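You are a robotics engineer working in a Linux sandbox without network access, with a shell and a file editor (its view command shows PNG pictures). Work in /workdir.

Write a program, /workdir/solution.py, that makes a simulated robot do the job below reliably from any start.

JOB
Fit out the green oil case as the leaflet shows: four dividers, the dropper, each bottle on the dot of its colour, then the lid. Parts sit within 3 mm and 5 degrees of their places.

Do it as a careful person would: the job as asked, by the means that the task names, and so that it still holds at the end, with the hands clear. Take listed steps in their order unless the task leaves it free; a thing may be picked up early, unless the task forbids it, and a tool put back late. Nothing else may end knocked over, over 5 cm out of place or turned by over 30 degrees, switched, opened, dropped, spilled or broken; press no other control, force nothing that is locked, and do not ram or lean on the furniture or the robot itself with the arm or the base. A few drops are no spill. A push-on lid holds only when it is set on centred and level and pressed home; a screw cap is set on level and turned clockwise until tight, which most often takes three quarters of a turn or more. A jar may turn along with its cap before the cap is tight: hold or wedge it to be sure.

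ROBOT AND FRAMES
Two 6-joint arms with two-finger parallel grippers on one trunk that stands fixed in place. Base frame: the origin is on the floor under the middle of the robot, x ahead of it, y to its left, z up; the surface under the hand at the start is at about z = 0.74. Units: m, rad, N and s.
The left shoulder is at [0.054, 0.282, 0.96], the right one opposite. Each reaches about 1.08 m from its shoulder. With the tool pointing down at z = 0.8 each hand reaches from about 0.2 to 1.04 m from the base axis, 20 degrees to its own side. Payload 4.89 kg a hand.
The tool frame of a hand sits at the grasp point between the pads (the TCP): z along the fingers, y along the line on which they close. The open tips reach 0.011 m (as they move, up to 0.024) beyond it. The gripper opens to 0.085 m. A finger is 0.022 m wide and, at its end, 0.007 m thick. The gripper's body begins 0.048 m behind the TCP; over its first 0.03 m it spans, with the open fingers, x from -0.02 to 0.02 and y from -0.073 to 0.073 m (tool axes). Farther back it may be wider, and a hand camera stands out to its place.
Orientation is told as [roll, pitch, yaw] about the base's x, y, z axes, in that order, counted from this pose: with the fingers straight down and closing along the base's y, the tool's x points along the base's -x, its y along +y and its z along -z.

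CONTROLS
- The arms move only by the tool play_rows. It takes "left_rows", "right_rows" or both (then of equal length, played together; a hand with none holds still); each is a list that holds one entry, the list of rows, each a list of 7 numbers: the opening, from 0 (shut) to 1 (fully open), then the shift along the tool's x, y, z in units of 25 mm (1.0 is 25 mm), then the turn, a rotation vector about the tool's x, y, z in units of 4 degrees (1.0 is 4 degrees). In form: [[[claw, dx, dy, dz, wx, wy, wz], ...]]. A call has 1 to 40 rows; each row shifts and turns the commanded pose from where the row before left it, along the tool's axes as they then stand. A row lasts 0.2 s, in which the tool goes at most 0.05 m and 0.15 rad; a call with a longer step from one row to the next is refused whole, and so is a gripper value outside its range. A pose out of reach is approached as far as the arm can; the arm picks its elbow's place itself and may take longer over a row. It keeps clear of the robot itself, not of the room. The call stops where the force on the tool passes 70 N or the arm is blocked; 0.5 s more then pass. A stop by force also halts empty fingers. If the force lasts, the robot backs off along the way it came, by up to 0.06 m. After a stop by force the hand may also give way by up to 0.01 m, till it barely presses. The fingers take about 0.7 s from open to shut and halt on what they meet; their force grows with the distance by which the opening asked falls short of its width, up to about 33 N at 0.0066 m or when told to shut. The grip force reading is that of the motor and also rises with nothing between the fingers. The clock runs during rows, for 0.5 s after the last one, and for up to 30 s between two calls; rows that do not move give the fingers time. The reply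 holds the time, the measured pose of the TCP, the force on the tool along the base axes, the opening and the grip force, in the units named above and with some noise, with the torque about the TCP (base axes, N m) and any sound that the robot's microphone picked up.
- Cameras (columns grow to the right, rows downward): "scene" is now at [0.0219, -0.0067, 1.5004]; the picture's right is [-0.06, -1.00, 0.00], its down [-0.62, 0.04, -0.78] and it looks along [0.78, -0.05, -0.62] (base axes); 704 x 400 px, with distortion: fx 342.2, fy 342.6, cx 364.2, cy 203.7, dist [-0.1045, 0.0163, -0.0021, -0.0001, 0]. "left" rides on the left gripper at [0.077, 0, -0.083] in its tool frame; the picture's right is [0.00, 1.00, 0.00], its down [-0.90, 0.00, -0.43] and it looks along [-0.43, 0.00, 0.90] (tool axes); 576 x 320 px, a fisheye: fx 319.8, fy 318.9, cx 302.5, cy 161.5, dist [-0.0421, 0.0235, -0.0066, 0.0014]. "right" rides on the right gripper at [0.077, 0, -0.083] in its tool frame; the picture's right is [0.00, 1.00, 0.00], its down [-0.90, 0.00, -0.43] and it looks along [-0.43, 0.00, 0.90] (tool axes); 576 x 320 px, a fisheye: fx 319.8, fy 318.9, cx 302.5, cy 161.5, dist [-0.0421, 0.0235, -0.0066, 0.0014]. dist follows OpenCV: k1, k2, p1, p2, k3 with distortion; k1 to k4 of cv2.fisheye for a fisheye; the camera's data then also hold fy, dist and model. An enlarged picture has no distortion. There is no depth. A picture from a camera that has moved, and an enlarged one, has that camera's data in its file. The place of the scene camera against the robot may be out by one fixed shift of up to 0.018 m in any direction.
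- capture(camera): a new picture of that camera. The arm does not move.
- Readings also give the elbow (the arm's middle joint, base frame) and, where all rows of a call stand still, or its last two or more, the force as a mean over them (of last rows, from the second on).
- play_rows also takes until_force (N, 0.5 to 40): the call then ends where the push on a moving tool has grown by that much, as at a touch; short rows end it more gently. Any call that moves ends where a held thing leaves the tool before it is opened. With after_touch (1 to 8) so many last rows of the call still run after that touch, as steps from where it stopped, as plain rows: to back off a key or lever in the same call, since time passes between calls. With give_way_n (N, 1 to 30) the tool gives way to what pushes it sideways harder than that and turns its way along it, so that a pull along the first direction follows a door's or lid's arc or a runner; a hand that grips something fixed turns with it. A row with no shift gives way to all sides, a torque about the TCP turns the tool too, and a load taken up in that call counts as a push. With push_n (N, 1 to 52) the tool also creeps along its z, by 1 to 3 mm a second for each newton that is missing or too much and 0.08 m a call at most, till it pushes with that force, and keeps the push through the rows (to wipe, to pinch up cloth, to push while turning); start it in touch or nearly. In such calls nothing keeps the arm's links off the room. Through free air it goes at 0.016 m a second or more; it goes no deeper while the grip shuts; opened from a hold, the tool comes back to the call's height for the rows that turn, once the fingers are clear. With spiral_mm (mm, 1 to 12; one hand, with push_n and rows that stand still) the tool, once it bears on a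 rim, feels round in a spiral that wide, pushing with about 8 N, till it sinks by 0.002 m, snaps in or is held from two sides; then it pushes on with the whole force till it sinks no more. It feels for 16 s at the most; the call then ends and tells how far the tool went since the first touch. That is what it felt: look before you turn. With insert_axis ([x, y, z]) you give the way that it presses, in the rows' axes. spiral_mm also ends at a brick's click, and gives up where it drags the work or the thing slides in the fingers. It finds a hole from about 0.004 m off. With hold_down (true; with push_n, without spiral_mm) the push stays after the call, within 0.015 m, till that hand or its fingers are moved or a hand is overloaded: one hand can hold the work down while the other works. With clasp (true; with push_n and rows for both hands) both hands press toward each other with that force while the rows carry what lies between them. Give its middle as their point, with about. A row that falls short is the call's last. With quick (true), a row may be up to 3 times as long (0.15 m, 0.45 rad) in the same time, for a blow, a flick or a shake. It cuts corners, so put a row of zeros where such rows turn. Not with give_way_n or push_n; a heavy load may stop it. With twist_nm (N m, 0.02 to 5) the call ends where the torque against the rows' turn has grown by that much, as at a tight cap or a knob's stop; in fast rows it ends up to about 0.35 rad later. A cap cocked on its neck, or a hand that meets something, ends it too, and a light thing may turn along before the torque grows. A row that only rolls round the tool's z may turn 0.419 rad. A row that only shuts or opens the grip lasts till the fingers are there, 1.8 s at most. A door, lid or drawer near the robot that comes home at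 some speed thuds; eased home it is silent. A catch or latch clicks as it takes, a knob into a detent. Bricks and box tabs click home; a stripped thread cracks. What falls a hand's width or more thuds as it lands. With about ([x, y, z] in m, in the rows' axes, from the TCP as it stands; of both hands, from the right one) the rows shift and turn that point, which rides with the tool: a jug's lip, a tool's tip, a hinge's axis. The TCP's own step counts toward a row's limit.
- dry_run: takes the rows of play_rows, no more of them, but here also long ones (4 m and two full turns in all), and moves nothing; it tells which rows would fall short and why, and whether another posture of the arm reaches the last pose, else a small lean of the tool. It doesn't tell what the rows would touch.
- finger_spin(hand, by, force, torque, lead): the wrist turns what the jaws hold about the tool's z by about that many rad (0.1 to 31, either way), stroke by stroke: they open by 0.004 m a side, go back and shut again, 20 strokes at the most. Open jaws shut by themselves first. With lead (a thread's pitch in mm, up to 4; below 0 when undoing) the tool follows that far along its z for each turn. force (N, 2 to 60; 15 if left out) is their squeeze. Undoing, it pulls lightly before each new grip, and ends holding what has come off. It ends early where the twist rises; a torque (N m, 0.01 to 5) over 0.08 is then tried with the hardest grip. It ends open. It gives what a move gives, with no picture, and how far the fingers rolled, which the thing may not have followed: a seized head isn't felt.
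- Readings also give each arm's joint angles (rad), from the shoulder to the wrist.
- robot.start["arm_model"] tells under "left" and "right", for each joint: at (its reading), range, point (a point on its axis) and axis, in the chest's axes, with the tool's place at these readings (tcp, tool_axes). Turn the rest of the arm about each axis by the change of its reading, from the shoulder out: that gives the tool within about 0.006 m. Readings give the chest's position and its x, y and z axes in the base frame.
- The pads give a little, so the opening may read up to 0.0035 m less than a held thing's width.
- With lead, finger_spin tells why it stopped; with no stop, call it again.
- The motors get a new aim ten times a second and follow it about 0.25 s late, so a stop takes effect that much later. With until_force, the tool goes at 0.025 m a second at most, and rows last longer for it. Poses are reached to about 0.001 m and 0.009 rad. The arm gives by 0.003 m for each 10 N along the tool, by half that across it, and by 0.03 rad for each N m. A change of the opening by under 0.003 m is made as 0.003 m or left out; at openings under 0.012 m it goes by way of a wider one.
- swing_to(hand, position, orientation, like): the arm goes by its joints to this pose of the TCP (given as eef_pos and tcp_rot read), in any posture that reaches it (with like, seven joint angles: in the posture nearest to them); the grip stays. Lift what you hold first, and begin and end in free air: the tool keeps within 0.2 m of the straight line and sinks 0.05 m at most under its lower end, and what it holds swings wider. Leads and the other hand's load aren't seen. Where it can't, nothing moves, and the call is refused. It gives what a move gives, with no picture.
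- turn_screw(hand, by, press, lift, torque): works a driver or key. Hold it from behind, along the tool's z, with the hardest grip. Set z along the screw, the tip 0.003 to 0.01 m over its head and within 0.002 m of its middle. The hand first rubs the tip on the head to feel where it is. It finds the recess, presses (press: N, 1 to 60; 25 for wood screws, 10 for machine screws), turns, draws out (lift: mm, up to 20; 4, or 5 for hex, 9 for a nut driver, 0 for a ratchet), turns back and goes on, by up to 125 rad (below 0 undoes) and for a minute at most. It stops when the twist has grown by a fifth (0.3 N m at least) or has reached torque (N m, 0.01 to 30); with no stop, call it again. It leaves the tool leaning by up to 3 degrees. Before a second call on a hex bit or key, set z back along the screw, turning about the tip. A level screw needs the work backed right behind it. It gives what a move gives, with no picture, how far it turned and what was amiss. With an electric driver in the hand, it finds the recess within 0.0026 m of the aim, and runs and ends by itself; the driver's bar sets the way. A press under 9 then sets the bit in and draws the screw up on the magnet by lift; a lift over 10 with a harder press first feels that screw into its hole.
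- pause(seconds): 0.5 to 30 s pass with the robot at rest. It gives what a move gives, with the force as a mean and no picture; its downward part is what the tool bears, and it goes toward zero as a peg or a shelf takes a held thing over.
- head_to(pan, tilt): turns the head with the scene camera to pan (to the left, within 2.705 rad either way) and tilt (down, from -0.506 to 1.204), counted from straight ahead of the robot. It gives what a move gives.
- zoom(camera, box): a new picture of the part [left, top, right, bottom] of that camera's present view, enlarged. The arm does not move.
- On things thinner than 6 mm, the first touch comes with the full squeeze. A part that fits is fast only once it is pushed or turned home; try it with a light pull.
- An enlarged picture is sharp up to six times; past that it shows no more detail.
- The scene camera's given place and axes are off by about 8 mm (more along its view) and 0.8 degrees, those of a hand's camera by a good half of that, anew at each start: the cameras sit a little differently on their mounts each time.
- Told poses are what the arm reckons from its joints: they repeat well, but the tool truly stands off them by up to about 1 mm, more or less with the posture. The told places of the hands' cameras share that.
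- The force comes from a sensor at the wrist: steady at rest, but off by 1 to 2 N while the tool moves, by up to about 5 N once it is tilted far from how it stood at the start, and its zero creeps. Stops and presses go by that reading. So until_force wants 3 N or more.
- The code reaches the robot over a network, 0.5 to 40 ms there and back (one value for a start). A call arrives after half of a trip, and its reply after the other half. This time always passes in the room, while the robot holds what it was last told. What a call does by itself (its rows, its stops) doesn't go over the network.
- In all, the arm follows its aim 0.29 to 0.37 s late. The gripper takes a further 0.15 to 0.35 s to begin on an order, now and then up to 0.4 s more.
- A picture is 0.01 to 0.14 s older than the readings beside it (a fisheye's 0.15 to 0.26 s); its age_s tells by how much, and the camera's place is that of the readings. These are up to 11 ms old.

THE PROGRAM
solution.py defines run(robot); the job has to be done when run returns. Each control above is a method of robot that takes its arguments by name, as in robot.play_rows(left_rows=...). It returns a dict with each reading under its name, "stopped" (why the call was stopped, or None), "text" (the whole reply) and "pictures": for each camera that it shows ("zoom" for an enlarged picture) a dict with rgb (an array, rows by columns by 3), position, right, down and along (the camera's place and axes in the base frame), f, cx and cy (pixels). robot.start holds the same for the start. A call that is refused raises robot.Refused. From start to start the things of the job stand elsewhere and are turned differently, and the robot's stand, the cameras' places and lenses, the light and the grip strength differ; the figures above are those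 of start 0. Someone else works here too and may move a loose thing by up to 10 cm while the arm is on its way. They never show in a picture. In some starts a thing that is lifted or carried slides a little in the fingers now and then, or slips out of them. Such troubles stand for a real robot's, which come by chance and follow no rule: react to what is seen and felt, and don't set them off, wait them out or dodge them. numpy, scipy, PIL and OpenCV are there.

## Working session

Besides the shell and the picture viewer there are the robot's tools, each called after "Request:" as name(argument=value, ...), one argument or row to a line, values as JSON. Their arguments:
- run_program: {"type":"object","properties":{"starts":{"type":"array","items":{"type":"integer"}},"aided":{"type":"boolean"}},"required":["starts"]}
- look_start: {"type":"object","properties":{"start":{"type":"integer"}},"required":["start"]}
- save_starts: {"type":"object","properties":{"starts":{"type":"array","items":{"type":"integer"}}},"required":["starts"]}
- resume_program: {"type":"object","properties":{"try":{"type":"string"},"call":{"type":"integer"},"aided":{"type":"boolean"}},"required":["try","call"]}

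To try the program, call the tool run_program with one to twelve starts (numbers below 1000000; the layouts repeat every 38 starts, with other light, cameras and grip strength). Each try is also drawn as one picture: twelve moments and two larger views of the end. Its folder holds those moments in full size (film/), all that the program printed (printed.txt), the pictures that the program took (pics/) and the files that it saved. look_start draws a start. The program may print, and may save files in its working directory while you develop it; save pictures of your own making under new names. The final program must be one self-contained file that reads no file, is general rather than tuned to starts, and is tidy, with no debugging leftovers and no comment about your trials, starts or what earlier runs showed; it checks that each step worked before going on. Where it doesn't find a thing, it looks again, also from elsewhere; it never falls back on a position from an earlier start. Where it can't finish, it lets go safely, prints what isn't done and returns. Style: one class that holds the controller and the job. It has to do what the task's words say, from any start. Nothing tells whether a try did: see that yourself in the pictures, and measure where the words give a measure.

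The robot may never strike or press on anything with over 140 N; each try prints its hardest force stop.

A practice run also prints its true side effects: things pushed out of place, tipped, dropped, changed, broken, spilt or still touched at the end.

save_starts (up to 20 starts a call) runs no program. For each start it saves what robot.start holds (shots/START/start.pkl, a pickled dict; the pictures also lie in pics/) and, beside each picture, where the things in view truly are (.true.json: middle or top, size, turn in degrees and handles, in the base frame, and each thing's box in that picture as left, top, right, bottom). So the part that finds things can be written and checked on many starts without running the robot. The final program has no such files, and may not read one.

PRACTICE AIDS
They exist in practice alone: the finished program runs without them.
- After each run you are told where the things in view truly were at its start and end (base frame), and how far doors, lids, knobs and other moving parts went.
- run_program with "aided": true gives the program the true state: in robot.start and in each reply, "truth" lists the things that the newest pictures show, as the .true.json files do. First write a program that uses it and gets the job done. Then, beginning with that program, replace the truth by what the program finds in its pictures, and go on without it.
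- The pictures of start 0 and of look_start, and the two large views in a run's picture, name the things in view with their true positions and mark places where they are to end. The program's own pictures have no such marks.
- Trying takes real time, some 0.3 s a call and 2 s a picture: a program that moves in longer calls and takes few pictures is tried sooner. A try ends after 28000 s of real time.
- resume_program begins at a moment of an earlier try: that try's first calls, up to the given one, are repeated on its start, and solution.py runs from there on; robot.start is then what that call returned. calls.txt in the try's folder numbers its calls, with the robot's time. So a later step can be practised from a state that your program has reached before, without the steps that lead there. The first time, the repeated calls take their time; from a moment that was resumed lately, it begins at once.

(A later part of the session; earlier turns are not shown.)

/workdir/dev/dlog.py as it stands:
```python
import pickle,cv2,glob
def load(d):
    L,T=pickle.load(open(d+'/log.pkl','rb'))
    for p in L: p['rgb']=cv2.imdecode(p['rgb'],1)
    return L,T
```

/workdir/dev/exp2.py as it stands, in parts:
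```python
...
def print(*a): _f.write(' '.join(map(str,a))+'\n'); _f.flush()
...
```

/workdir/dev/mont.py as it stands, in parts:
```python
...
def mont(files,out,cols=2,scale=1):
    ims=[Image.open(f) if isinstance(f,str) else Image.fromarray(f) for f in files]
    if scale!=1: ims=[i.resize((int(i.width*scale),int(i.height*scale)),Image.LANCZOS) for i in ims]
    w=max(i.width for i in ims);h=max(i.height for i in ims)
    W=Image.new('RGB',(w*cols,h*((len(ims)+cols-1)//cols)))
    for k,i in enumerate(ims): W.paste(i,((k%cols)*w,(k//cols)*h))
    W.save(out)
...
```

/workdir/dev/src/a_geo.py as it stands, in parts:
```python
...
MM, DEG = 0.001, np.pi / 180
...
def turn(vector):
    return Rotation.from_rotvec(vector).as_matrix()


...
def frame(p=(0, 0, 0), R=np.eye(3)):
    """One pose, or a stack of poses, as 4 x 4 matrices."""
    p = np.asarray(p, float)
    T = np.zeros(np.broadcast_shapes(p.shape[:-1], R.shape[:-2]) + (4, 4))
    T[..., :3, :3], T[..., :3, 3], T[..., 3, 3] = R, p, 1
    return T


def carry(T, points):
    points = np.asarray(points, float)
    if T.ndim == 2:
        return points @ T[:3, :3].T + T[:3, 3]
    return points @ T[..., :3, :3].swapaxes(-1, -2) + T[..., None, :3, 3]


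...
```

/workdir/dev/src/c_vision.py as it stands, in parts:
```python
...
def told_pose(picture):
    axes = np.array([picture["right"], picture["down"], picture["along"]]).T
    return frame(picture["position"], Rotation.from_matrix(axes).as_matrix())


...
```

```bash
cd /workdir; cat dev/src/e_ctl.py dev/collect2.py
```

```text
class Trouble(Exception):
    """A step did not work out and may be tried again."""


class CaseFitter:
    """The controller of the two arms and the job itself."""

    def __init__(self, robot):
        self.robot = robot
        self.state = robot.start
        self.rng = np.random.default_rng(0)
        self.densities = material_densities()
        self.lens = dict(robot.start["pictures"])
        self.mount = {hand: inv(self.tool(hand)) @ told_pose(self.lens[hand]) for hand in HANDS}
        self.correction = {camera: np.eye(4) for camera in self.lens}
        self.cast = {camera: np.ones(3) for camera in self.lens}
        self.opening = {hand: OPEN for hand in HANDS}
        self.held = {hand: None for hand in HANDS}
        self.things = []

    # ------------------------------------------------------------ moving

    def tool(self, hand):
        R = Rotation.from_euler("xyz", self.state[hand + "_tcp_rot"]).as_matrix() @ DOWN
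        return frame(self.state[hand + "_eef_pos"], R)

    def width(self, hand):
        return self.state[hand + "_width"]

    def play(self, hand, poses, rest=2, **guards):
        """Leads the tool through poses, one row each; tells why it was stopped, if it was."""
        steps = [inv(a) @ b for a, b in zip([self.tool(hand), *poses], poses)]
        rows = [[*(step[:3, 3] / 0.025), *(rotvec(step) / (4 * DEG))] for step in steps] + [[0] * 6] * rest
        rows = np.c_[np.full(len(rows), min(1, self.opening[hand] / OPEN)), rows].tolist()
        for k in range(0, len(rows), 40):
            self.state = self.robot.play_rows(**{hand + "_rows": [rows[k:k + 40]]}, **guards)
            if self.state["stopped"]:
                break
        thing = self.held[hand]
        if thing is not None:
            thing.pose = self.tool(hand) @ thing.in_hand
            if self.width(hand) < thing.gripped / 2:
                self.held[hand] = None
                thing.found = False
                raise Trouble(f"the {thing.name} slipped out of the fingers")
        return self.state["stopped"]

    def slide(self, hand, goal, step=0.03, **options):
        """Moves the tool along a straight line."""
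        start = self.tool(hand)
        way = np.r_[goal[:3, 3] - start[:3, 3], rotvec(goal @ inv(start))]
        count = int(max(norm(way[:3]) / step, norm(way[3:]) / 0.12)) + 1
        return self.play(hand, [nudged(start, way * (k + 1) / count) for k in range(count)], **options)

    def align(self, hand, goal):
        """Brings the tool onto a pose as closely as the arm's steps allow."""
        for _ in range(3):
            off = inv(self.tool(hand)) @ goal
            if norm(off[:3, 3]) < 0.6 * MM and norm(rotvec(off)) < 0.005:
                return
            if self.slide(hand, goal, 0.02):
                raise Trouble("the hand was stopped on its way")

    def travel(self, hand, goal):
        """Swings the arm to a pose, lifted on the way as high as it takes to clear everything."""
        self.make_room(hand)
        start, end = joints(hand, self.tool(hand)), joints(hand, goal)
        if np.isnan(start[2]):
            start = joints(hand, nudged(self.tool(hand), np.r_[-3 * MM * X, 0, 0, 0]))
        if np.isnan([start, end]).any():
            raise Trouble("a pose is out of reach")
        heights = [widened(self.relief(self.held[hand]), 0.015)]
        points = self.bulk(hand)
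        share = np.linspace(0, 1, 40)[:, None]
        way = start + (end - start) * share
        lift = np.zeros(len(way))
        for _ in range(40):
            poses, links = skeleton(hand, way - lift[:, None] * np.eye(6)[1])
            low = np.minimum(headroom(heights, poses, points)[0], self.wrist_room(heights[0], links)) < 0.015
            if not low.any():
                break
            lift += 0.015 * low
        lift = np.max(lift[None] - 0.5 * abs(share - share.T), 1)
        way = np.vstack([start, way - lift[:, None] * np.eye(6)[1], end])
        poses = skeleton(hand, way)[0]
        effort = np.maximum(norm(np.diff(poses[:, :3, 3], axis=0), axis=1) / 0.042,
                            norm(rotvec(inv(poses[:-1]) @ poses[1:]), axis=1) / 0.125)
        effort = np.r_[0, np.cumsum(effort + 1e-9)]
        stops = np.linspace(0, effort[-1], int(effort[-1]) + 2)[1:]
        if self.play(hand, list(skeleton(hand, np.array([np.interp(stops, effort, q) for q in way.T]).T)[0])):
            raise Trouble("the arm was stopped on its way")

    def bulk(self, hand):
        """Points on the gripper and on what it holds, in the tool's frame."""
        points = [gripper_points(round(max(self.width(hand), self.opening[hand]) / MM))[::2]]
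        thing = self.held[hand]
        if thing is not None:
            points += [carry(thing.in_hand, p) for p in (thing.model.corners, thing.model.points[thing.model.order[:600]])]
        return np.vstack(points).astype(np.float32)

    @staticmethod
    def wrist_room(heights, links):
        """How far the wrist's housings stay above a relief."""
        ball = (drum((-66, 0), (-58, 32), (-35, 56), (0, 66), sides=12) * MM).astype(np.float32)
        return headroom([heights], frame(links[:, 1:].reshape(-1, 3)), ball).reshape(-1, 3).min(1)

    def relief(self, *without):
        return relief([thing for thing in self.things if thing.pose is not None
                       and not any(thing is other for other in without)])

    def make_room(self, hand):
        """Parks the other arm before this one goes out over the table."""
        other = HANDS[1 - HANDS.index(hand)]
        if self.held[other] is None and self.tool(other)[0, 3] > 0.4 > self.tool(hand)[0, 3]:
            self.park(other)

    def park(self, hand):
        self.travel(hand, frame((0.36, -0.38 * INWARD[hand], 1.0), DOWN))

    def set_fingers(self, hand, opening):
        self.opening[hand] = min(opening, OPEN)
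        self.play(hand, [], rest=4)

    # ------------------------------------------------------------ seeing

    def camera_pose(self, camera):
        return told_pose(self.lens[camera]) if camera == "scene" else self.tool(camera) @ self.mount[camera]

    def look(self, camera, points):
        """An enlarged picture of the part of a camera's view that holds these points."""
        lens = self.lens[camera]
        x, y, z = carry(inv(self.camera_pose(camera)), points).T
        off = np.arctan2(np.hypot(x, y), z)
        if camera == "scene":
            off = np.tan(off) * (1 + lens["dist"][0] * np.tan(off) ** 2 + lens["dist"][1] * np.tan(off) ** 4)
        pixels = unit(np.c_[x, y]) * off[:, None] * lens["f"] + (lens["cx"], lens["cy"])
        size = np.array(lens["rgb"].shape[1::-1])
        low, high = np.clip(pixels.min(0) - 10, 0, size), np.clip(pixels.max(0) + 10, 0, size)
        span = np.clip(high - low, (110, 90), (400, 320))
        low = np.clip((low + high - span) / 2, 0, size - span)
        picture = self.robot.zoom(camera=camera, box=np.r_[low, low + span].round().tolist())["pictures"]["zoom"]
        return self.view_of(camera, picture)

    def view_of(self, camera, picture):
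        white = table_colour(picture["rgb"], self.cast[camera])
        self.cast[camera] = 0.7 * self.cast[camera] + 0.3 * white / white.mean()
        view = SimpleNamespace(camera=camera, image=(picture["rgb"] / white).astype(np.float32), f=picture["f"],
                               centre=np.array([picture["cx"], picture["cy"]]), told=told_pose(picture), blockers=[],
                               carrier=np.eye(4) if camera == "scene" else self.tool(camera))
        self.correct(view)
        for hand in HANDS:
            solids = [solid(corners) for corners in gripper_parts(self.width(hand))]
            view.blockers.append((solids[3:] if hand == camera else solids[:2] + solids[3:], self.tool(hand), 0.8 * MM))
            if hand != camera:
                view.blockers.append((arm_solids(hand, self.tool(hand)), np.eye(4), 0.0))
        read_colours(view, self.densities)
        return view

    def correct(self, view):
        view.pose = view.carrier @ self.correction[view.camera] @ inv(view.carrier) @ view.told

    def peer(self, hand, point, distance, yaw=0.0, slant=25.0, aside=0.0):
        """Puts a hand's camera where it looks at a point, as near to the asked way as the arm can.

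        The yaw counts from the arm's direction; `aside` shifts the camera across its line of sight.
        """
        ahead = np.arctan2(*(point - SHOULDER[hand])[1::-1])
        yaws, leans, backs = np.array(list(product((0, -15, 15, -30, 30), np.arange(0, 46, 5), (1, 1.15, 1.3, 1.6)))).T
        R = turn(Z * ahead) @ turn(-Y * leans[:, None] * DEG) @ turn(Z * (yaw + yaws[:, None]) * DEG)
        R = R @ turn(-Y * (slant - 25) * DEG) @ DOWN
        eye = np.c_[np.full(len(R), aside), np.zeros(len(R)), distance * backs]
        poses = frame(point - np.einsum("nij,nj->ni", R, carry(self.mount[hand], eye)), R)
        q = joints(hand, poses)
        clear = headroom([widened(self.relief(self.held[hand]), 0.02)], poses, self.bulk(hand))[0] > 0.03
        cost = np.where(reachable(q) & (q[:, 2] > 0.3) & clear, abs(yaws) / 2 + leans + 70 * backs, np.inf)
        if np.isinf(cost.min()):
            return False
        self.travel(hand, poses[cost.argmin()])
        return True


import pickle
def ring(p,r): return np.array(p)+drum((0,r/MM),sides=8)*MM
class Dev(CaseFitter):
    def view_of(self,camera,picture):
        v=super().view_of(camera,picture)
        p={k:x for k,x in picture.items() if k!='rgb'}; p.update(rgb=cv2.imencode('.png',picture['rgb'])[1],cam=camera,tag=self.tag,state={k:x for k,x in self.state.items() if k not in('pictures','truth')})
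        self.log.append(p); return v
def run(robot):
    s=Dev(robot); s.log=[]; truth={}
    z=robot.zoom
    def zoom(**k):
        r=z(**k)
        for t in r['truth']: truth[t['name']+(str(round(t['centre'][0],2)) if 'divider' in t['name'] else '')]=t
        return r
    s.robot=SimpleNamespace(zoom=zoom,play_rows=robot.play_rows)
    for h in HANDS: s.park(h)
    s.state=robot.head_to(pan=0,tilt=0.7); s.lens['scene']=robot.capture(camera='scene')['pictures']['scene']
    s.tag='scene'
    for y in (0.33,0,-0.33): s.look('scene',box((540,1100),(y/MM-190,y/MM+190),(740,800))*MM)
    s.tag='leaf'; s.look('scene',box((1000,1100),(-330,330),(740,1050))*MM)
    c=np.array(truth['oil case']['centre']); K=c+box((-90,90),(-90,90),(-24,24))*MM
    for h in HANDS:
        g=INWARD[h]; s.tag='case'
        for d,yaw,slant,aside in ((0.24,-60*g,20,0),(0.24,0,25,0.09),(0.24,0,25,-0.09),(0.36,0,25,0),(0.24,70*g,20,0)):
            if s.peer(h,c,d,yaw,slant,aside): s.look(h,K)
        s.tag='over'
        for p,yaw,slant in ((((0.93,-0.2),20,20),((0.95,-0.4),-20,20),((0.7,-0.38),-10,10),((0.7,-0.15),10,10)) if h=='right' else (((0.85,0.25),-25,15),((0.85,0.4),15,15))):
            p=np.r_[p,0.76]
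            if s.peer(h,p,0.38,yaw,slant): s.look(h,ring(p,0.25))
        s.park(h)
    pickle.dump((s.log,truth,{k:{a:b for a,b in v.items() if a!='rgb'} for k,v in s.lens.items()},s.mount),open('log.pkl','wb'))
```

```bash
cd /workdir; cat dev/off.py dev/t4.py dev/t2.py dev/truths.py dev/mont.py; nproc; free -g; ls runs/011_start12 runs/011_start12/*/ | head -60
```

```text
"""offline harness"""
import glob,sys,time,pickle
_src=''.join(open(f).read() for f in sorted(glob.glob('/workdir/dev/src/[a-c]_*.py')))
exec(compile(_src,'src','exec'))
from dlog import load
from mont import mont
SETS=sorted(glob.glob('/workdir/runs/00[67]_start*'),key=lambda d:int(d.split('start')[1]))
CAST={}; DENS=material_densities()
def mkview(p,corr=np.eye(4)):
    R=Rotation.from_matrix(np.array([p['right'],p['down'],p['along']]).T).as_matrix()
    told=frame(p['position'],R); tool=p.get('tool',np.eye(4)) if p['cam']!='scene' else np.eye(4)
    w=table_colour(p['rgb'],CAST.get(p['cam'],np.ones(3))); im=(p['rgb']/w).astype(np.float32)
    v=SimpleNamespace(told=told,tool=tool,carrier=tool,pose=tool@corr@inv(tool)@told,f=p['f'],centre=np.array([p['cx'],p['cy']]),image=im,rgb=p['rgb'],cam=p['cam'],tag=p['tag'],blockers=[])
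    if 'width' in p: v.blockers=[([solid(c) for c in gripper_parts(p['width'])[3:]],p['tool'],0.003)]
    v.white=w
    if DENS is not None: read_colours(v,DENS)
    return v
def truepose(t):
    R=turn(Z*t['yaw']*DEG); c=np.array(t['centre'])
    if t['name']=='oil case': return frame(c-R@[0.012,0,0.024],R)
    if 'lid' in t['name']: return frame(c-Z*0.0325,R)
    return frame(c,R)
def draw(view,marks,scale=1):
    im=cv2.resize(view.rgb,None,fx=scale,fy=scale,interpolation=cv2.INTER_CUBIC)
    for m in marks:
        if m is None: continue
        for p,w in zip(m.pixels,getattr(m,'weight',np.ones(len(m.pixels)))):
            cv2.circle(im,tuple(np.round(((p+0.5)*scale-0.5)*16).astype(int).tolist()),16,(0,255,0) if w>0.4 else (255,0,0),-1,cv2.LINE_AA,4)
    return im
def wire(im,view,solids,pose,col=(255,255,0),scale=1):
    for b in solids:
        px,d=project(view,carry(pose,b.corners))
        if d.min()>0.012: cv2.polylines(im,[cv2.convexHull(((px+0.5)*scale*16).astype(np.int32))],True,col,1,cv2.LINE_AA,4)
    return im

COL=dict(lavender='purple',eucalyptus='blue',tea='teal',peppermint='green',lemon='yellow',mandarin='orange',clove='red',geranium='pink',frankincense='white')
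GROUND=([solid(box((0,2000),(-1000,1000),(-50,0)))],frame(Z*TABLE),0.7*MM)
def views_of(d,tags=None):
    L,T=load(d); cal=pickle.load(open('/workdir/dev/cal.pkl','rb'))[d]; CAST.clear()
    for c in ('left','right','scene'):
        for p in [p for p in L if p['cam']==c and p['tag'] in ('overz','scene')][:1]*3:
            w=table_colour(p['rgb'],CAST.get(c,np.ones(3))); CAST[c]=w/w.mean()
    return [mkview(p,cal[p['cam']][0]) for p in L if p['tag'] not in ('scene','over') and (tags is None or p['tag'] in tags)],T
from off import *
rng=np.random.default_rng(1)
def TH(name,parts,grain,tilts,free,rnd=False,trust=None): return SimpleNamespace(name=name,model=shape(parts,grain,rnd),tilts=tilts,freedom=np.array(free)*np.r_[[MM]*3,[DEG]*3],pose=None,trust=trust or belief(8,8))
def make():
    th=[TH('oil case',case_parts(),3,[0],(20,20,0,0,0,12)),TH('tray',tray_parts(),5,[0],(40,40,0,0,0,15)),TH('oil case lid',lid_parts(),3,[0],(25,25,4,3,3,20))]
    th+=[TH(c+' divider',divider_parts(c),2,[0],(10,10,4,2,2,10)) for c in ('pale','pale','dark','dark')]
    order=[k for k in COL if k!='frankincense']+['frankincense']
    th+=[TH(k,bottle_parts(COL[k]),2,[0,0,0,90,90,90,90,50],(7,7,5,15,15,25),True) for k in order]
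    th+=[TH('glass dropper',dropper_parts(),1.5,[90,90,82,95],(7,7,4,5,5,20),True)]
    return th
def detect(t,vs,known,K=3):
    cells=[unexplained(v,known) for v in vs]
    P=seeds(t.model,t.tilts,vs,cells,rng,3000)
    if not len(P): return None
    P,sc=climb(t.model,P,t.freedom,vs,cells,rng)
    bl=[GROUND]+[(k.model.solids,k.pose,MM) for k in known]
    out=[]
    for p,s in zip(P[:K],sc[:K]):
        if s<0.6*sc[0]: break
        r=fit_edges(t.model,p,t.trust,vs,bl,3*np.sqrt(t.model.__dict__.get('g',4))*MM)
        r.colour=colour_score(t.model,r.pose[None],vs,cells,600)[0]; r.first=s; r.p0=p; out.append(r)
    return max(out,key=lambda r:r.colour*r.support) if out else None
if __name__=='__main__':
  RES={}
  for d in SETS:
    vs,T=views_of(d,('overz',)); th=make(); known=[]; t0=time.time(); line=[]
    for t in th:
        r=detect(t,vs,known)
        if r is None: line.append(t.name[:4]+' NONE'); continue
        t.pose=r.pose; known.append(t); t.r=r
        c=carry(r.pose,[0.012,0,0.024] if t.name=='oil case' else [0,0,0.0325] if 'lid' in t.name else [0,0,0])
        tr=[x for x in T.values() if x['name'].startswith(t.name)]
        if 'tray' in t.name: line.append('tray %.2f %.2f'%(r.colour,r.support)); continue
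        if t.name=='oil case': tr=[T['oil case']]
        x=min(tr,key=lambda x:norm(c-x['centre'])); e=norm(c-x['centre'])*1000; tilt=angle(r.pose[:3,2],Z)/DEG
        t.err=e
        line.append('%s %.1f%s (%.1f %.2f)'%(t.name[:4],e,'' if 'drop' in t.name or abs(tilt-x['tilt'])<3 else ' T%d/%d'%(tilt,x['tilt']),r.colour,r.support))
    print(d[-8:],'%.0fs'%(time.time()-t0),'; '.join(line),flush=True)
    RES[d]=[(t.name,t.pose,getattr(t,'err',0)) for t in known]
  pickle.dump(RES,open('res.pkl','wb'))
from off import *
from collections import defaultdict
S=shape(case_parts(),3); CAL={}; acc=defaultdict(list)
for d in SETS:
    L,T=load(d); out={}
    for h in ('left','right'):
        vs=[mkview(p) for p in L if p['tag']=='case' and p['cam']==h]; P=truepose(T['oil case'])
        for it in range(2):
            fs=[fit_edges(S,P,belief(8,(0.7,0.7,2)) if it==0 else belief(1,0.3),[v],[GROUND],10*MM if it==0 else 3*MM) for v in vs]
            corr,P=camera_error([(v,f.marks[0]) for v,f in zip(vs,fs)],truepose(T['oil case']),belief((20,20,1),(0.2,0.2,5)))
        out[h]=(corr,P)
        cam=(inv(vs[0].tool)@vs[0].told)[:3,3]
        dev=np.array([(f.pose-P)[:3,3] for f in fs])*1000
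        print(d[-8:],h,len(vs),'cam',np.round((carry(corr,cam)-cam)*1000,1),np.round(rotvec(corr)/DEG,2),'case',np.round((P-truepose(T['oil case']))[:3,3]*1000,2),np.round(rotvec(P@inv(truepose(T['oil case'])))/DEG,2),'dev',np.round(np.abs(dev).max(0),2))
        for v,f in zip(vs,fs):
            m=edge_marks(S,f.pose,v,[GROUND],2.5*MM); k=np.argmax(m.strength*np.exp(-(m.place/0.0015)**2),1); i=np.arange(len(k))
            for l,w,o,s in zip(m.local,m.rows[:,:3]@f.pose[:3,:3],m.place[i,k],m.strength[i,k]):
                l=np.round(l*1000,1)
                if l[2] in (0,29,39,48):
                    e=S.edges[np.argmin(norm(S.edges[:,0]*1000-l,axis=1))]; ax=int(abs(e[1,0])>0.5)
                    acc[('xy'[ax],l[ax],l[2],'ch' if ax==1 and l[0]>59.3 else '')].append((w[ax],w[2],o*1000,s))
    CAL[d]=out
pickle.dump(CAL,open('cal.pkl','wb'))
for k in sorted(acc):
    a=np.array(acc[k])
    if len(a)<250: continue
    r=least_squares(lambda x:(a[:,:2]@x-a[:,2])*a[:,3],[0,0],loss='cauchy',f_scale=0.2)
    print(k,len(a),'str',a[:,3].mean().round(2),'d',np.round(r.x,2),'res',np.median(abs(r.fun)).round(2))
import json,glob,sys
def truth(s):
    th={}
    for c in ['scene','left','right']:
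        for t in json.load(open(f'/workdir/shots/{s}/pics/000_{c}.true.json'))['things']:
            th[(t['name'],tuple(t['centre']))]=t
    return list(th.values())
if __name__=='__main__':
  for s in map(int,sys.argv[1:]):
    print('---',s)
    for t in sorted(truth(s),key=lambda t:t['name'][::-1]):
        print(f"  {t['name']:22s}",t['centre'],t['size'],t['yaw'],t['tilt'],t['foot_top_z'], {k:v for k,v in t.items() if k not in('name','centre','size','yaw','tilt','foot_top_z','box')})
import sys
from PIL import Image
def mont(files,out,cols=2,scale=1):
    ims=[Image.open(f) if isinstance(f,str) else Image.fromarray(f) for f in files]
    if scale!=1: ims=[i.resize((int(i.width*scale),int(i.height*scale)),Image.LANCZOS) for i in ims]
    w=max(i.width for i in ims);h=max(i.height for i in ims)
    W=Image.new('RGB',(w*cols,h*((len(ims)+cols-1)//cols)))
    for k,i in enumerate(ims): W.paste(i,((k%cols)*w,(k//cols)*h))
    W.save(out)
if __name__=='__main__':
    mont(sys.argv[4:],sys.argv[1],int(sys.argv[2]),float(sys.argv[3]))
2
               total        used        free      shared  buff/cache   available
Mem:               3           0           3           0           0           3
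Swap:              0           0           0
runs/011_start12:
calls.txt
film
film.png
log.pkl
pics
printed.txt
solution.py

runs/011_start12/film/:
00_0s.png
01_6s.png
02_7s.png
03_13s.png
04_18s.png
05_23s.png
06_37s.png
07_42s.png
08_48s.png
09_54s.png
10_62s.png
11_62s.png

runs/011_start12/pics/:
000_left.json
000_left.png
000_right.json
000_right.png
000_scene.json
000_scene.png
005_scene.json
005_scene.png
006_zoom.json
006_zoom.png
007_zoom.json
007_zoom.png
008_zoom.json
008_zoom.png
009_zoom.json
009_zoom.png
012_zoom.json
012_zoom.png
014_zoom.json
014_zoom.png
017_zoom.json
017_zoom.png
019_zoom.json
019_zoom.png
022_zoom.json
022_zoom.png
024_zoom.json
024_zoom.png
027_zoom.json
027_zoom.png
031_zoom.json
031_zoom.png
033_zoom.json
033_zoom.png
036_zoom.json
036_zoom.png
```

```bash
cd /workdir; python3 -c "
import pickle
L,T,lens,mount=pickle.load(open('runs/011_start12/log.pkl','rb'))
for k,t in T.items(): print(k,t)
for i,p in enumerate(L): print(i,p['cam'],p['tag'],round(p['f']),p['cx'],p['cy'],p['position'], round(p['state']['t'],1))
"; ls shots | wc -l; ls shots/0 shots/0/pics
```

```text
oil case {'name': 'oil case', 'centre': [0.856, -0.094, 0.764], 'size': [0.153, 0.141, 0.048], 'yaw': -71.0, 'tilt': 0, 'foot_top_z': [0.74, 0.788]}
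pale divider0.73 {'name': 'pale divider', 'centre': [0.731, 0.153, 0.763], 'size': [0.11, 0.003, 0.03], 'yaw': -89.0, 'tilt': 0, 'foot_top_z': [0.748, 0.778]}
dark divider0.79 {'name': 'dark divider', 'centre': [0.785, 0.154, 0.763], 'size': [0.122, 0.003, 0.03], 'yaw': -89.0, 'tilt': 0, 'foot_top_z': [0.748, 0.778]}
pale divider0.7 {'name': 'pale divider', 'centre': [0.704, 0.152, 0.763], 'size': [0.11, 0.003, 0.03], 'yaw': -89.0, 'tilt': 0, 'foot_top_z': [0.748, 0.778]}
dark divider0.76 {'name': 'dark divider', 'centre': [0.758, 0.153, 0.763], 'size': [0.122, 0.003, 0.03], 'yaw': -89.0, 'tilt': 0, 'foot_top_z': [0.748, 0.778]}
glass dropper {'name': 'glass dropper', 'centre': [0.823, -0.407, 0.764], 'size': [0.016, 0.092, 0.016], 'yaw': -176.0, 'tilt': 9, 'foot_top_z': [0.755, 0.773]}
lavender bottle {'name': 'lavender bottle', 'centre': [0.995, -0.473, 0.752], 'size': [0.025, 0.025, 0.059], 'yaw': -92.0, 'tilt': 90, 'foot_top_z': [0.738, 0.767]}
eucalyptus bottle {'name': 'eucalyptus bottle', 'centre': [0.694, -0.485, 0.777], 'size': [0.025, 0.025, 0.059], 'yaw': 157.0, 'tilt': 0, 'foot_top_z': [0.748, 0.807]}
tea tree bottle {'name': 'tea tree bottle', 'centre': [0.977, -0.286, 0.768], 'size': [0.025, 0.025, 0.059], 'yaw': 117.0, 'tilt': 45, 'foot_top_z': [0.735, 0.801]}
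peppermint bottle {'name': 'peppermint bottle', 'centre': [0.587, -0.315, 0.77], 'size': [0.025, 0.025, 0.059], 'yaw': -135.0, 'tilt': 0, 'foot_top_z': [0.74, 0.799]}
lemon bottle {'name': 'lemon bottle', 'centre': [0.991, -0.359, 0.753], 'size': [0.025, 0.025, 0.059], 'yaw': -87.0, 'tilt': 90, 'foot_top_z': [0.736, 0.77]}
mandarin bottle {'name': 'mandarin bottle', 'centre': [0.909, -0.471, 0.777], 'size': [0.025, 0.025, 0.059], 'yaw': 150.0, 'tilt': 0, 'foot_top_z': [0.748, 0.807]}
clove bottle {'name': 'clove bottle', 'centre': [0.637, -0.315, 0.77], 'size': [0.025, 0.025, 0.059], 'yaw': 179.0, 'tilt': 0, 'foot_top_z': [0.74, 0.799]}
geranium bottle {'name': 'geranium bottle', 'centre': [0.902, -0.204, 0.752], 'size': [0.025, 0.025, 0.059], 'yaw': 180.0, 'tilt': 90, 'foot_top_z': [0.738, 0.767]}
frankincense bottle {'name': 'frankincense bottle', 'centre': [0.998, -0.427, 0.752], 'size': [0.025, 0.025, 0.059], 'yaw': -90.0, 'tilt': 90, 'foot_top_z': [0.738, 0.767]}
oil case lid {'name': 'oil case lid', 'centre': [0.932, 0.236, 0.779], 'size': [0.153, 0.141, 0.065], 'yaw': -92.0, 'tilt': 4, 'foot_top_z': [0.74, 0.818]}
0 scene scene 819 650.9 132.1 [ 2.0800e-02 -1.0000e-04  1.4979e+00] 7.2
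1 scene scene 848 352.4 133.0 [ 2.0800e-02 -1.0000e-04  1.4979e+00] 7.2
2 scene scene 819 53.9 132.1 [ 2.0800e-02 -1.0000e-04  1.4979e+00] 7.2
3 scene leaf 999 352.5 376.0 [ 2.0800e-02 -1.0000e-04  1.4979e+00] 7.2
4 left case 424 254.3 302.7 [ 0.7488 -0.1108  0.9782] 12.5
5 left case 418 93.5 319.2 [ 0.704  -0.1034  0.9706] 15.6
6 left case 375 501.4 320.4 [0.8022 0.0468 0.9715] 17.8
7 left case 666 303.7 319.0 [0.7021 0.0035 1.0739] 19.9
8 left case 482 330.8 304.9 [0.8406 0.0075 0.9806] 23.1
9 left over 358 292.9 290.7 [0.7677 0.3104 1.1239] 26.3
10 left over 368 301.3 290.7 [0.7517 0.3762 1.1257] 29.2
11 right case 403 294.1 294.8 [ 0.7889 -0.0423  0.9882] 37.1
12 right case 387 62.7 324.6 [ 0.7948 -0.2177  0.9802] 40.2
13 right case 436 478.6 305.9 [ 0.7264 -0.0496  0.9798] 42.5
14 right case 710 268.6 308.3 [ 0.7122 -0.1524  1.089 ] 44.5
15 right case 532 278.4 299.0 [ 0.8594 -0.1778  0.9891] 47.8
16 right over 360 266.2 300.0 [ 0.7911 -0.2816  1.1043] 50.9
17 right over 359 281.6 296.2 [ 0.8239 -0.358   1.1156] 53.8
18 right over 358 286.8 290.6 [ 0.6311 -0.3734  1.1334] 56.0
19 right over 364 277.5 290.7 [ 0.6423 -0.187   1.1326] 58.5
38
shots/0:
pics
start.pkl

shots/0/pics:
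000_left.json
000_left.png
000_left.true.json
000_right.json
000_right.png
000_right.true.json
000_scene.json
000_scene.png
000_scene.true.json
```

```bash
cd /workdir; python3 dev/mont.py view/a.png 2 1 runs/011_start12/pics/005_scene.png runs/011_start12/pics/009_zoom.png runs/011_start12/pics/007_zoom.png runs/011_start12/pics/008_zoom.png; cat runs/011_start12/calls.txt | tail -30
```

```text
13 17.8 s play_rows
14 17.8 s zoom
15 19.9 s play_rows
16 19.9 s zoom
17 23.1 s play_rows
18 23.1 s zoom
19 26.3 s play_rows
20 26.3 s zoom
21 29.2 s play_rows
22 29.2 s zoom
23 32.8 s play_rows
24 37.1 s play_rows
25 37.1 s zoom
26 40.2 s play_rows
27 40.2 s zoom
28 42.5 s play_rows
29 42.5 s zoom
30 44.5 s play_rows
31 44.6 s zoom
32 47.8 s play_rows
33 47.8 s zoom
34 50.9 s play_rows
35 50.9 s zoom
36 53.8 s play_rows
37 53.8 s zoom
38 56.0 s play_rows
39 56.0 s zoom
40 58.5 s play_rows
41 58.5 s zoom
42 61.9 s play_rows
```

View /workdir/view/a.png

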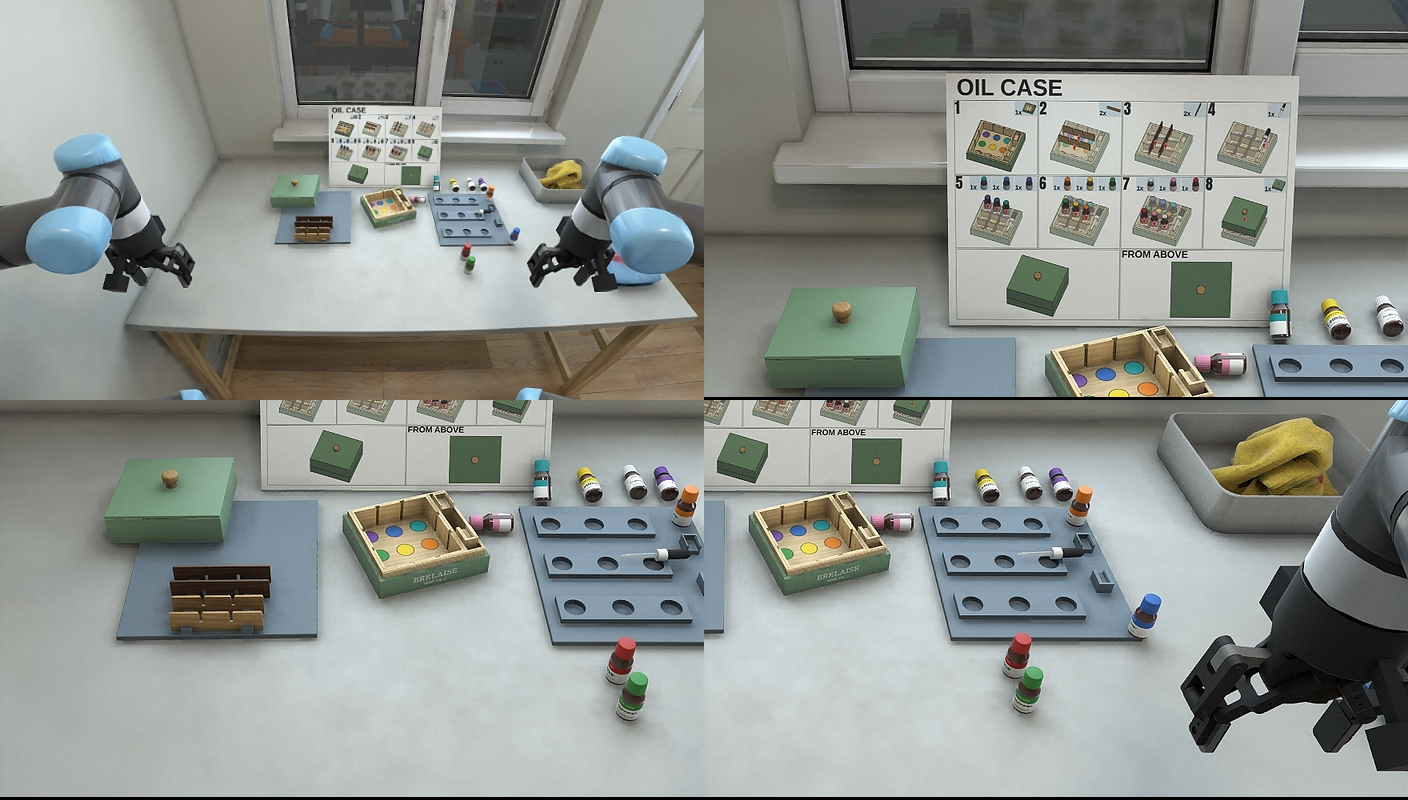

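```bash
cd /workdir/dev; cat > lf.py <<'E'
from off import *
L,T,lens,mount=pickle.load(open('../runs/011_start12/log.pkl','rb'))
p=L[3]; told=told_pose(p); f=p['f']; c=np.array([p['cx'],p['cy']])
def ray(u): 
    d=np.r_[(np.array(u)/2-0.25-c)/f,1]; return told[:3,:3]@d
pts=[(484,147),(1191,153),(1168,655),(491,651)]
def model(x,uv):
    px,py,yaw,lean,w,h=x
    R=turn(Z*yaw)@turn(Y*lean)
    return np.array([px,py,0.74])+R@np.array([0,uv[0]*w,uv[1]*h])
def res(x):
    out=[]
    for u,uv in zip(pts,[(.5,1),(-.5,1),(-.5,0),(.5,0)]):
        q=carry(inv(told),model(x,uv)); out+=list(f*q[:2]/q[2]+c-(np.array(u)/2-0.25))
    return out
r=least_squares(res,[1,0,0,0.3,0.4,0.3]); print(r.x,r.x[2:4]/DEG,np.round(r.fun,1))
x=r.x; R=turn(Z*x[2])@turn(Y*x[3]); F=frame([x[0],x[1],0.74],R)
def on(u):
    o=carry(inv(F),told[:3,3]); d=R.T@ray(u); return np.round((o-d*o[0]/d[0])*1000,0)
for u in [(934,523),(1056,523),(1054,635),(934,635),(637,509),(730,536),(728,572),(698,633),(605,598),(605,574)]: print(u,on(u))
# rectified
im=cv2.imdecode(p['rgb'],1)
yy,zz=np.meshgrid(np.arange(220,-220,-.5),np.arange(320,-10,-.5))
P=carry(inv(told),carry(F,np.c_[0*yy.ravel(),yy.ravel(),zz.ravel()]*MM)); uv=(f*P[:,:2]/P[:,2:]+c).reshape(*yy.shape,2).astype(np.float32)
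o=cv2.remap(im,uv,None,cv2.INTER_CUBIC)
ims=[o]+[cv2.imdecode(L[k]['rgb'],1) for k in (4,9,16)]
mont(ims,'../view/a.png',2)
E
python3 lf.py
```

```text
[ 1.01872441 -0.07756858 -0.01259511  0.52576463  0.42414015  0.30394283] [-0.72164668 30.12409416] [ 0.2  0.6  0.1 -0.6 -0.1  0.3 -0.2 -0.3]
(934, 523) [  0. -64.  82.]
(1056, 523) [   0. -139.   82.]
(1054, 635) [   0. -141.   12.]
(934, 635) [  0. -66.  12.]
(637, 509) [  0. 120.  89.]
(730, 536) [ 0. 62. 73.]
(728, 572) [ 0. 63. 50.]
(698, 633) [ 0. 82. 12.]
(605, 598) [  0. 140.  34.]
(605, 574) [  0. 140.  48.]
```

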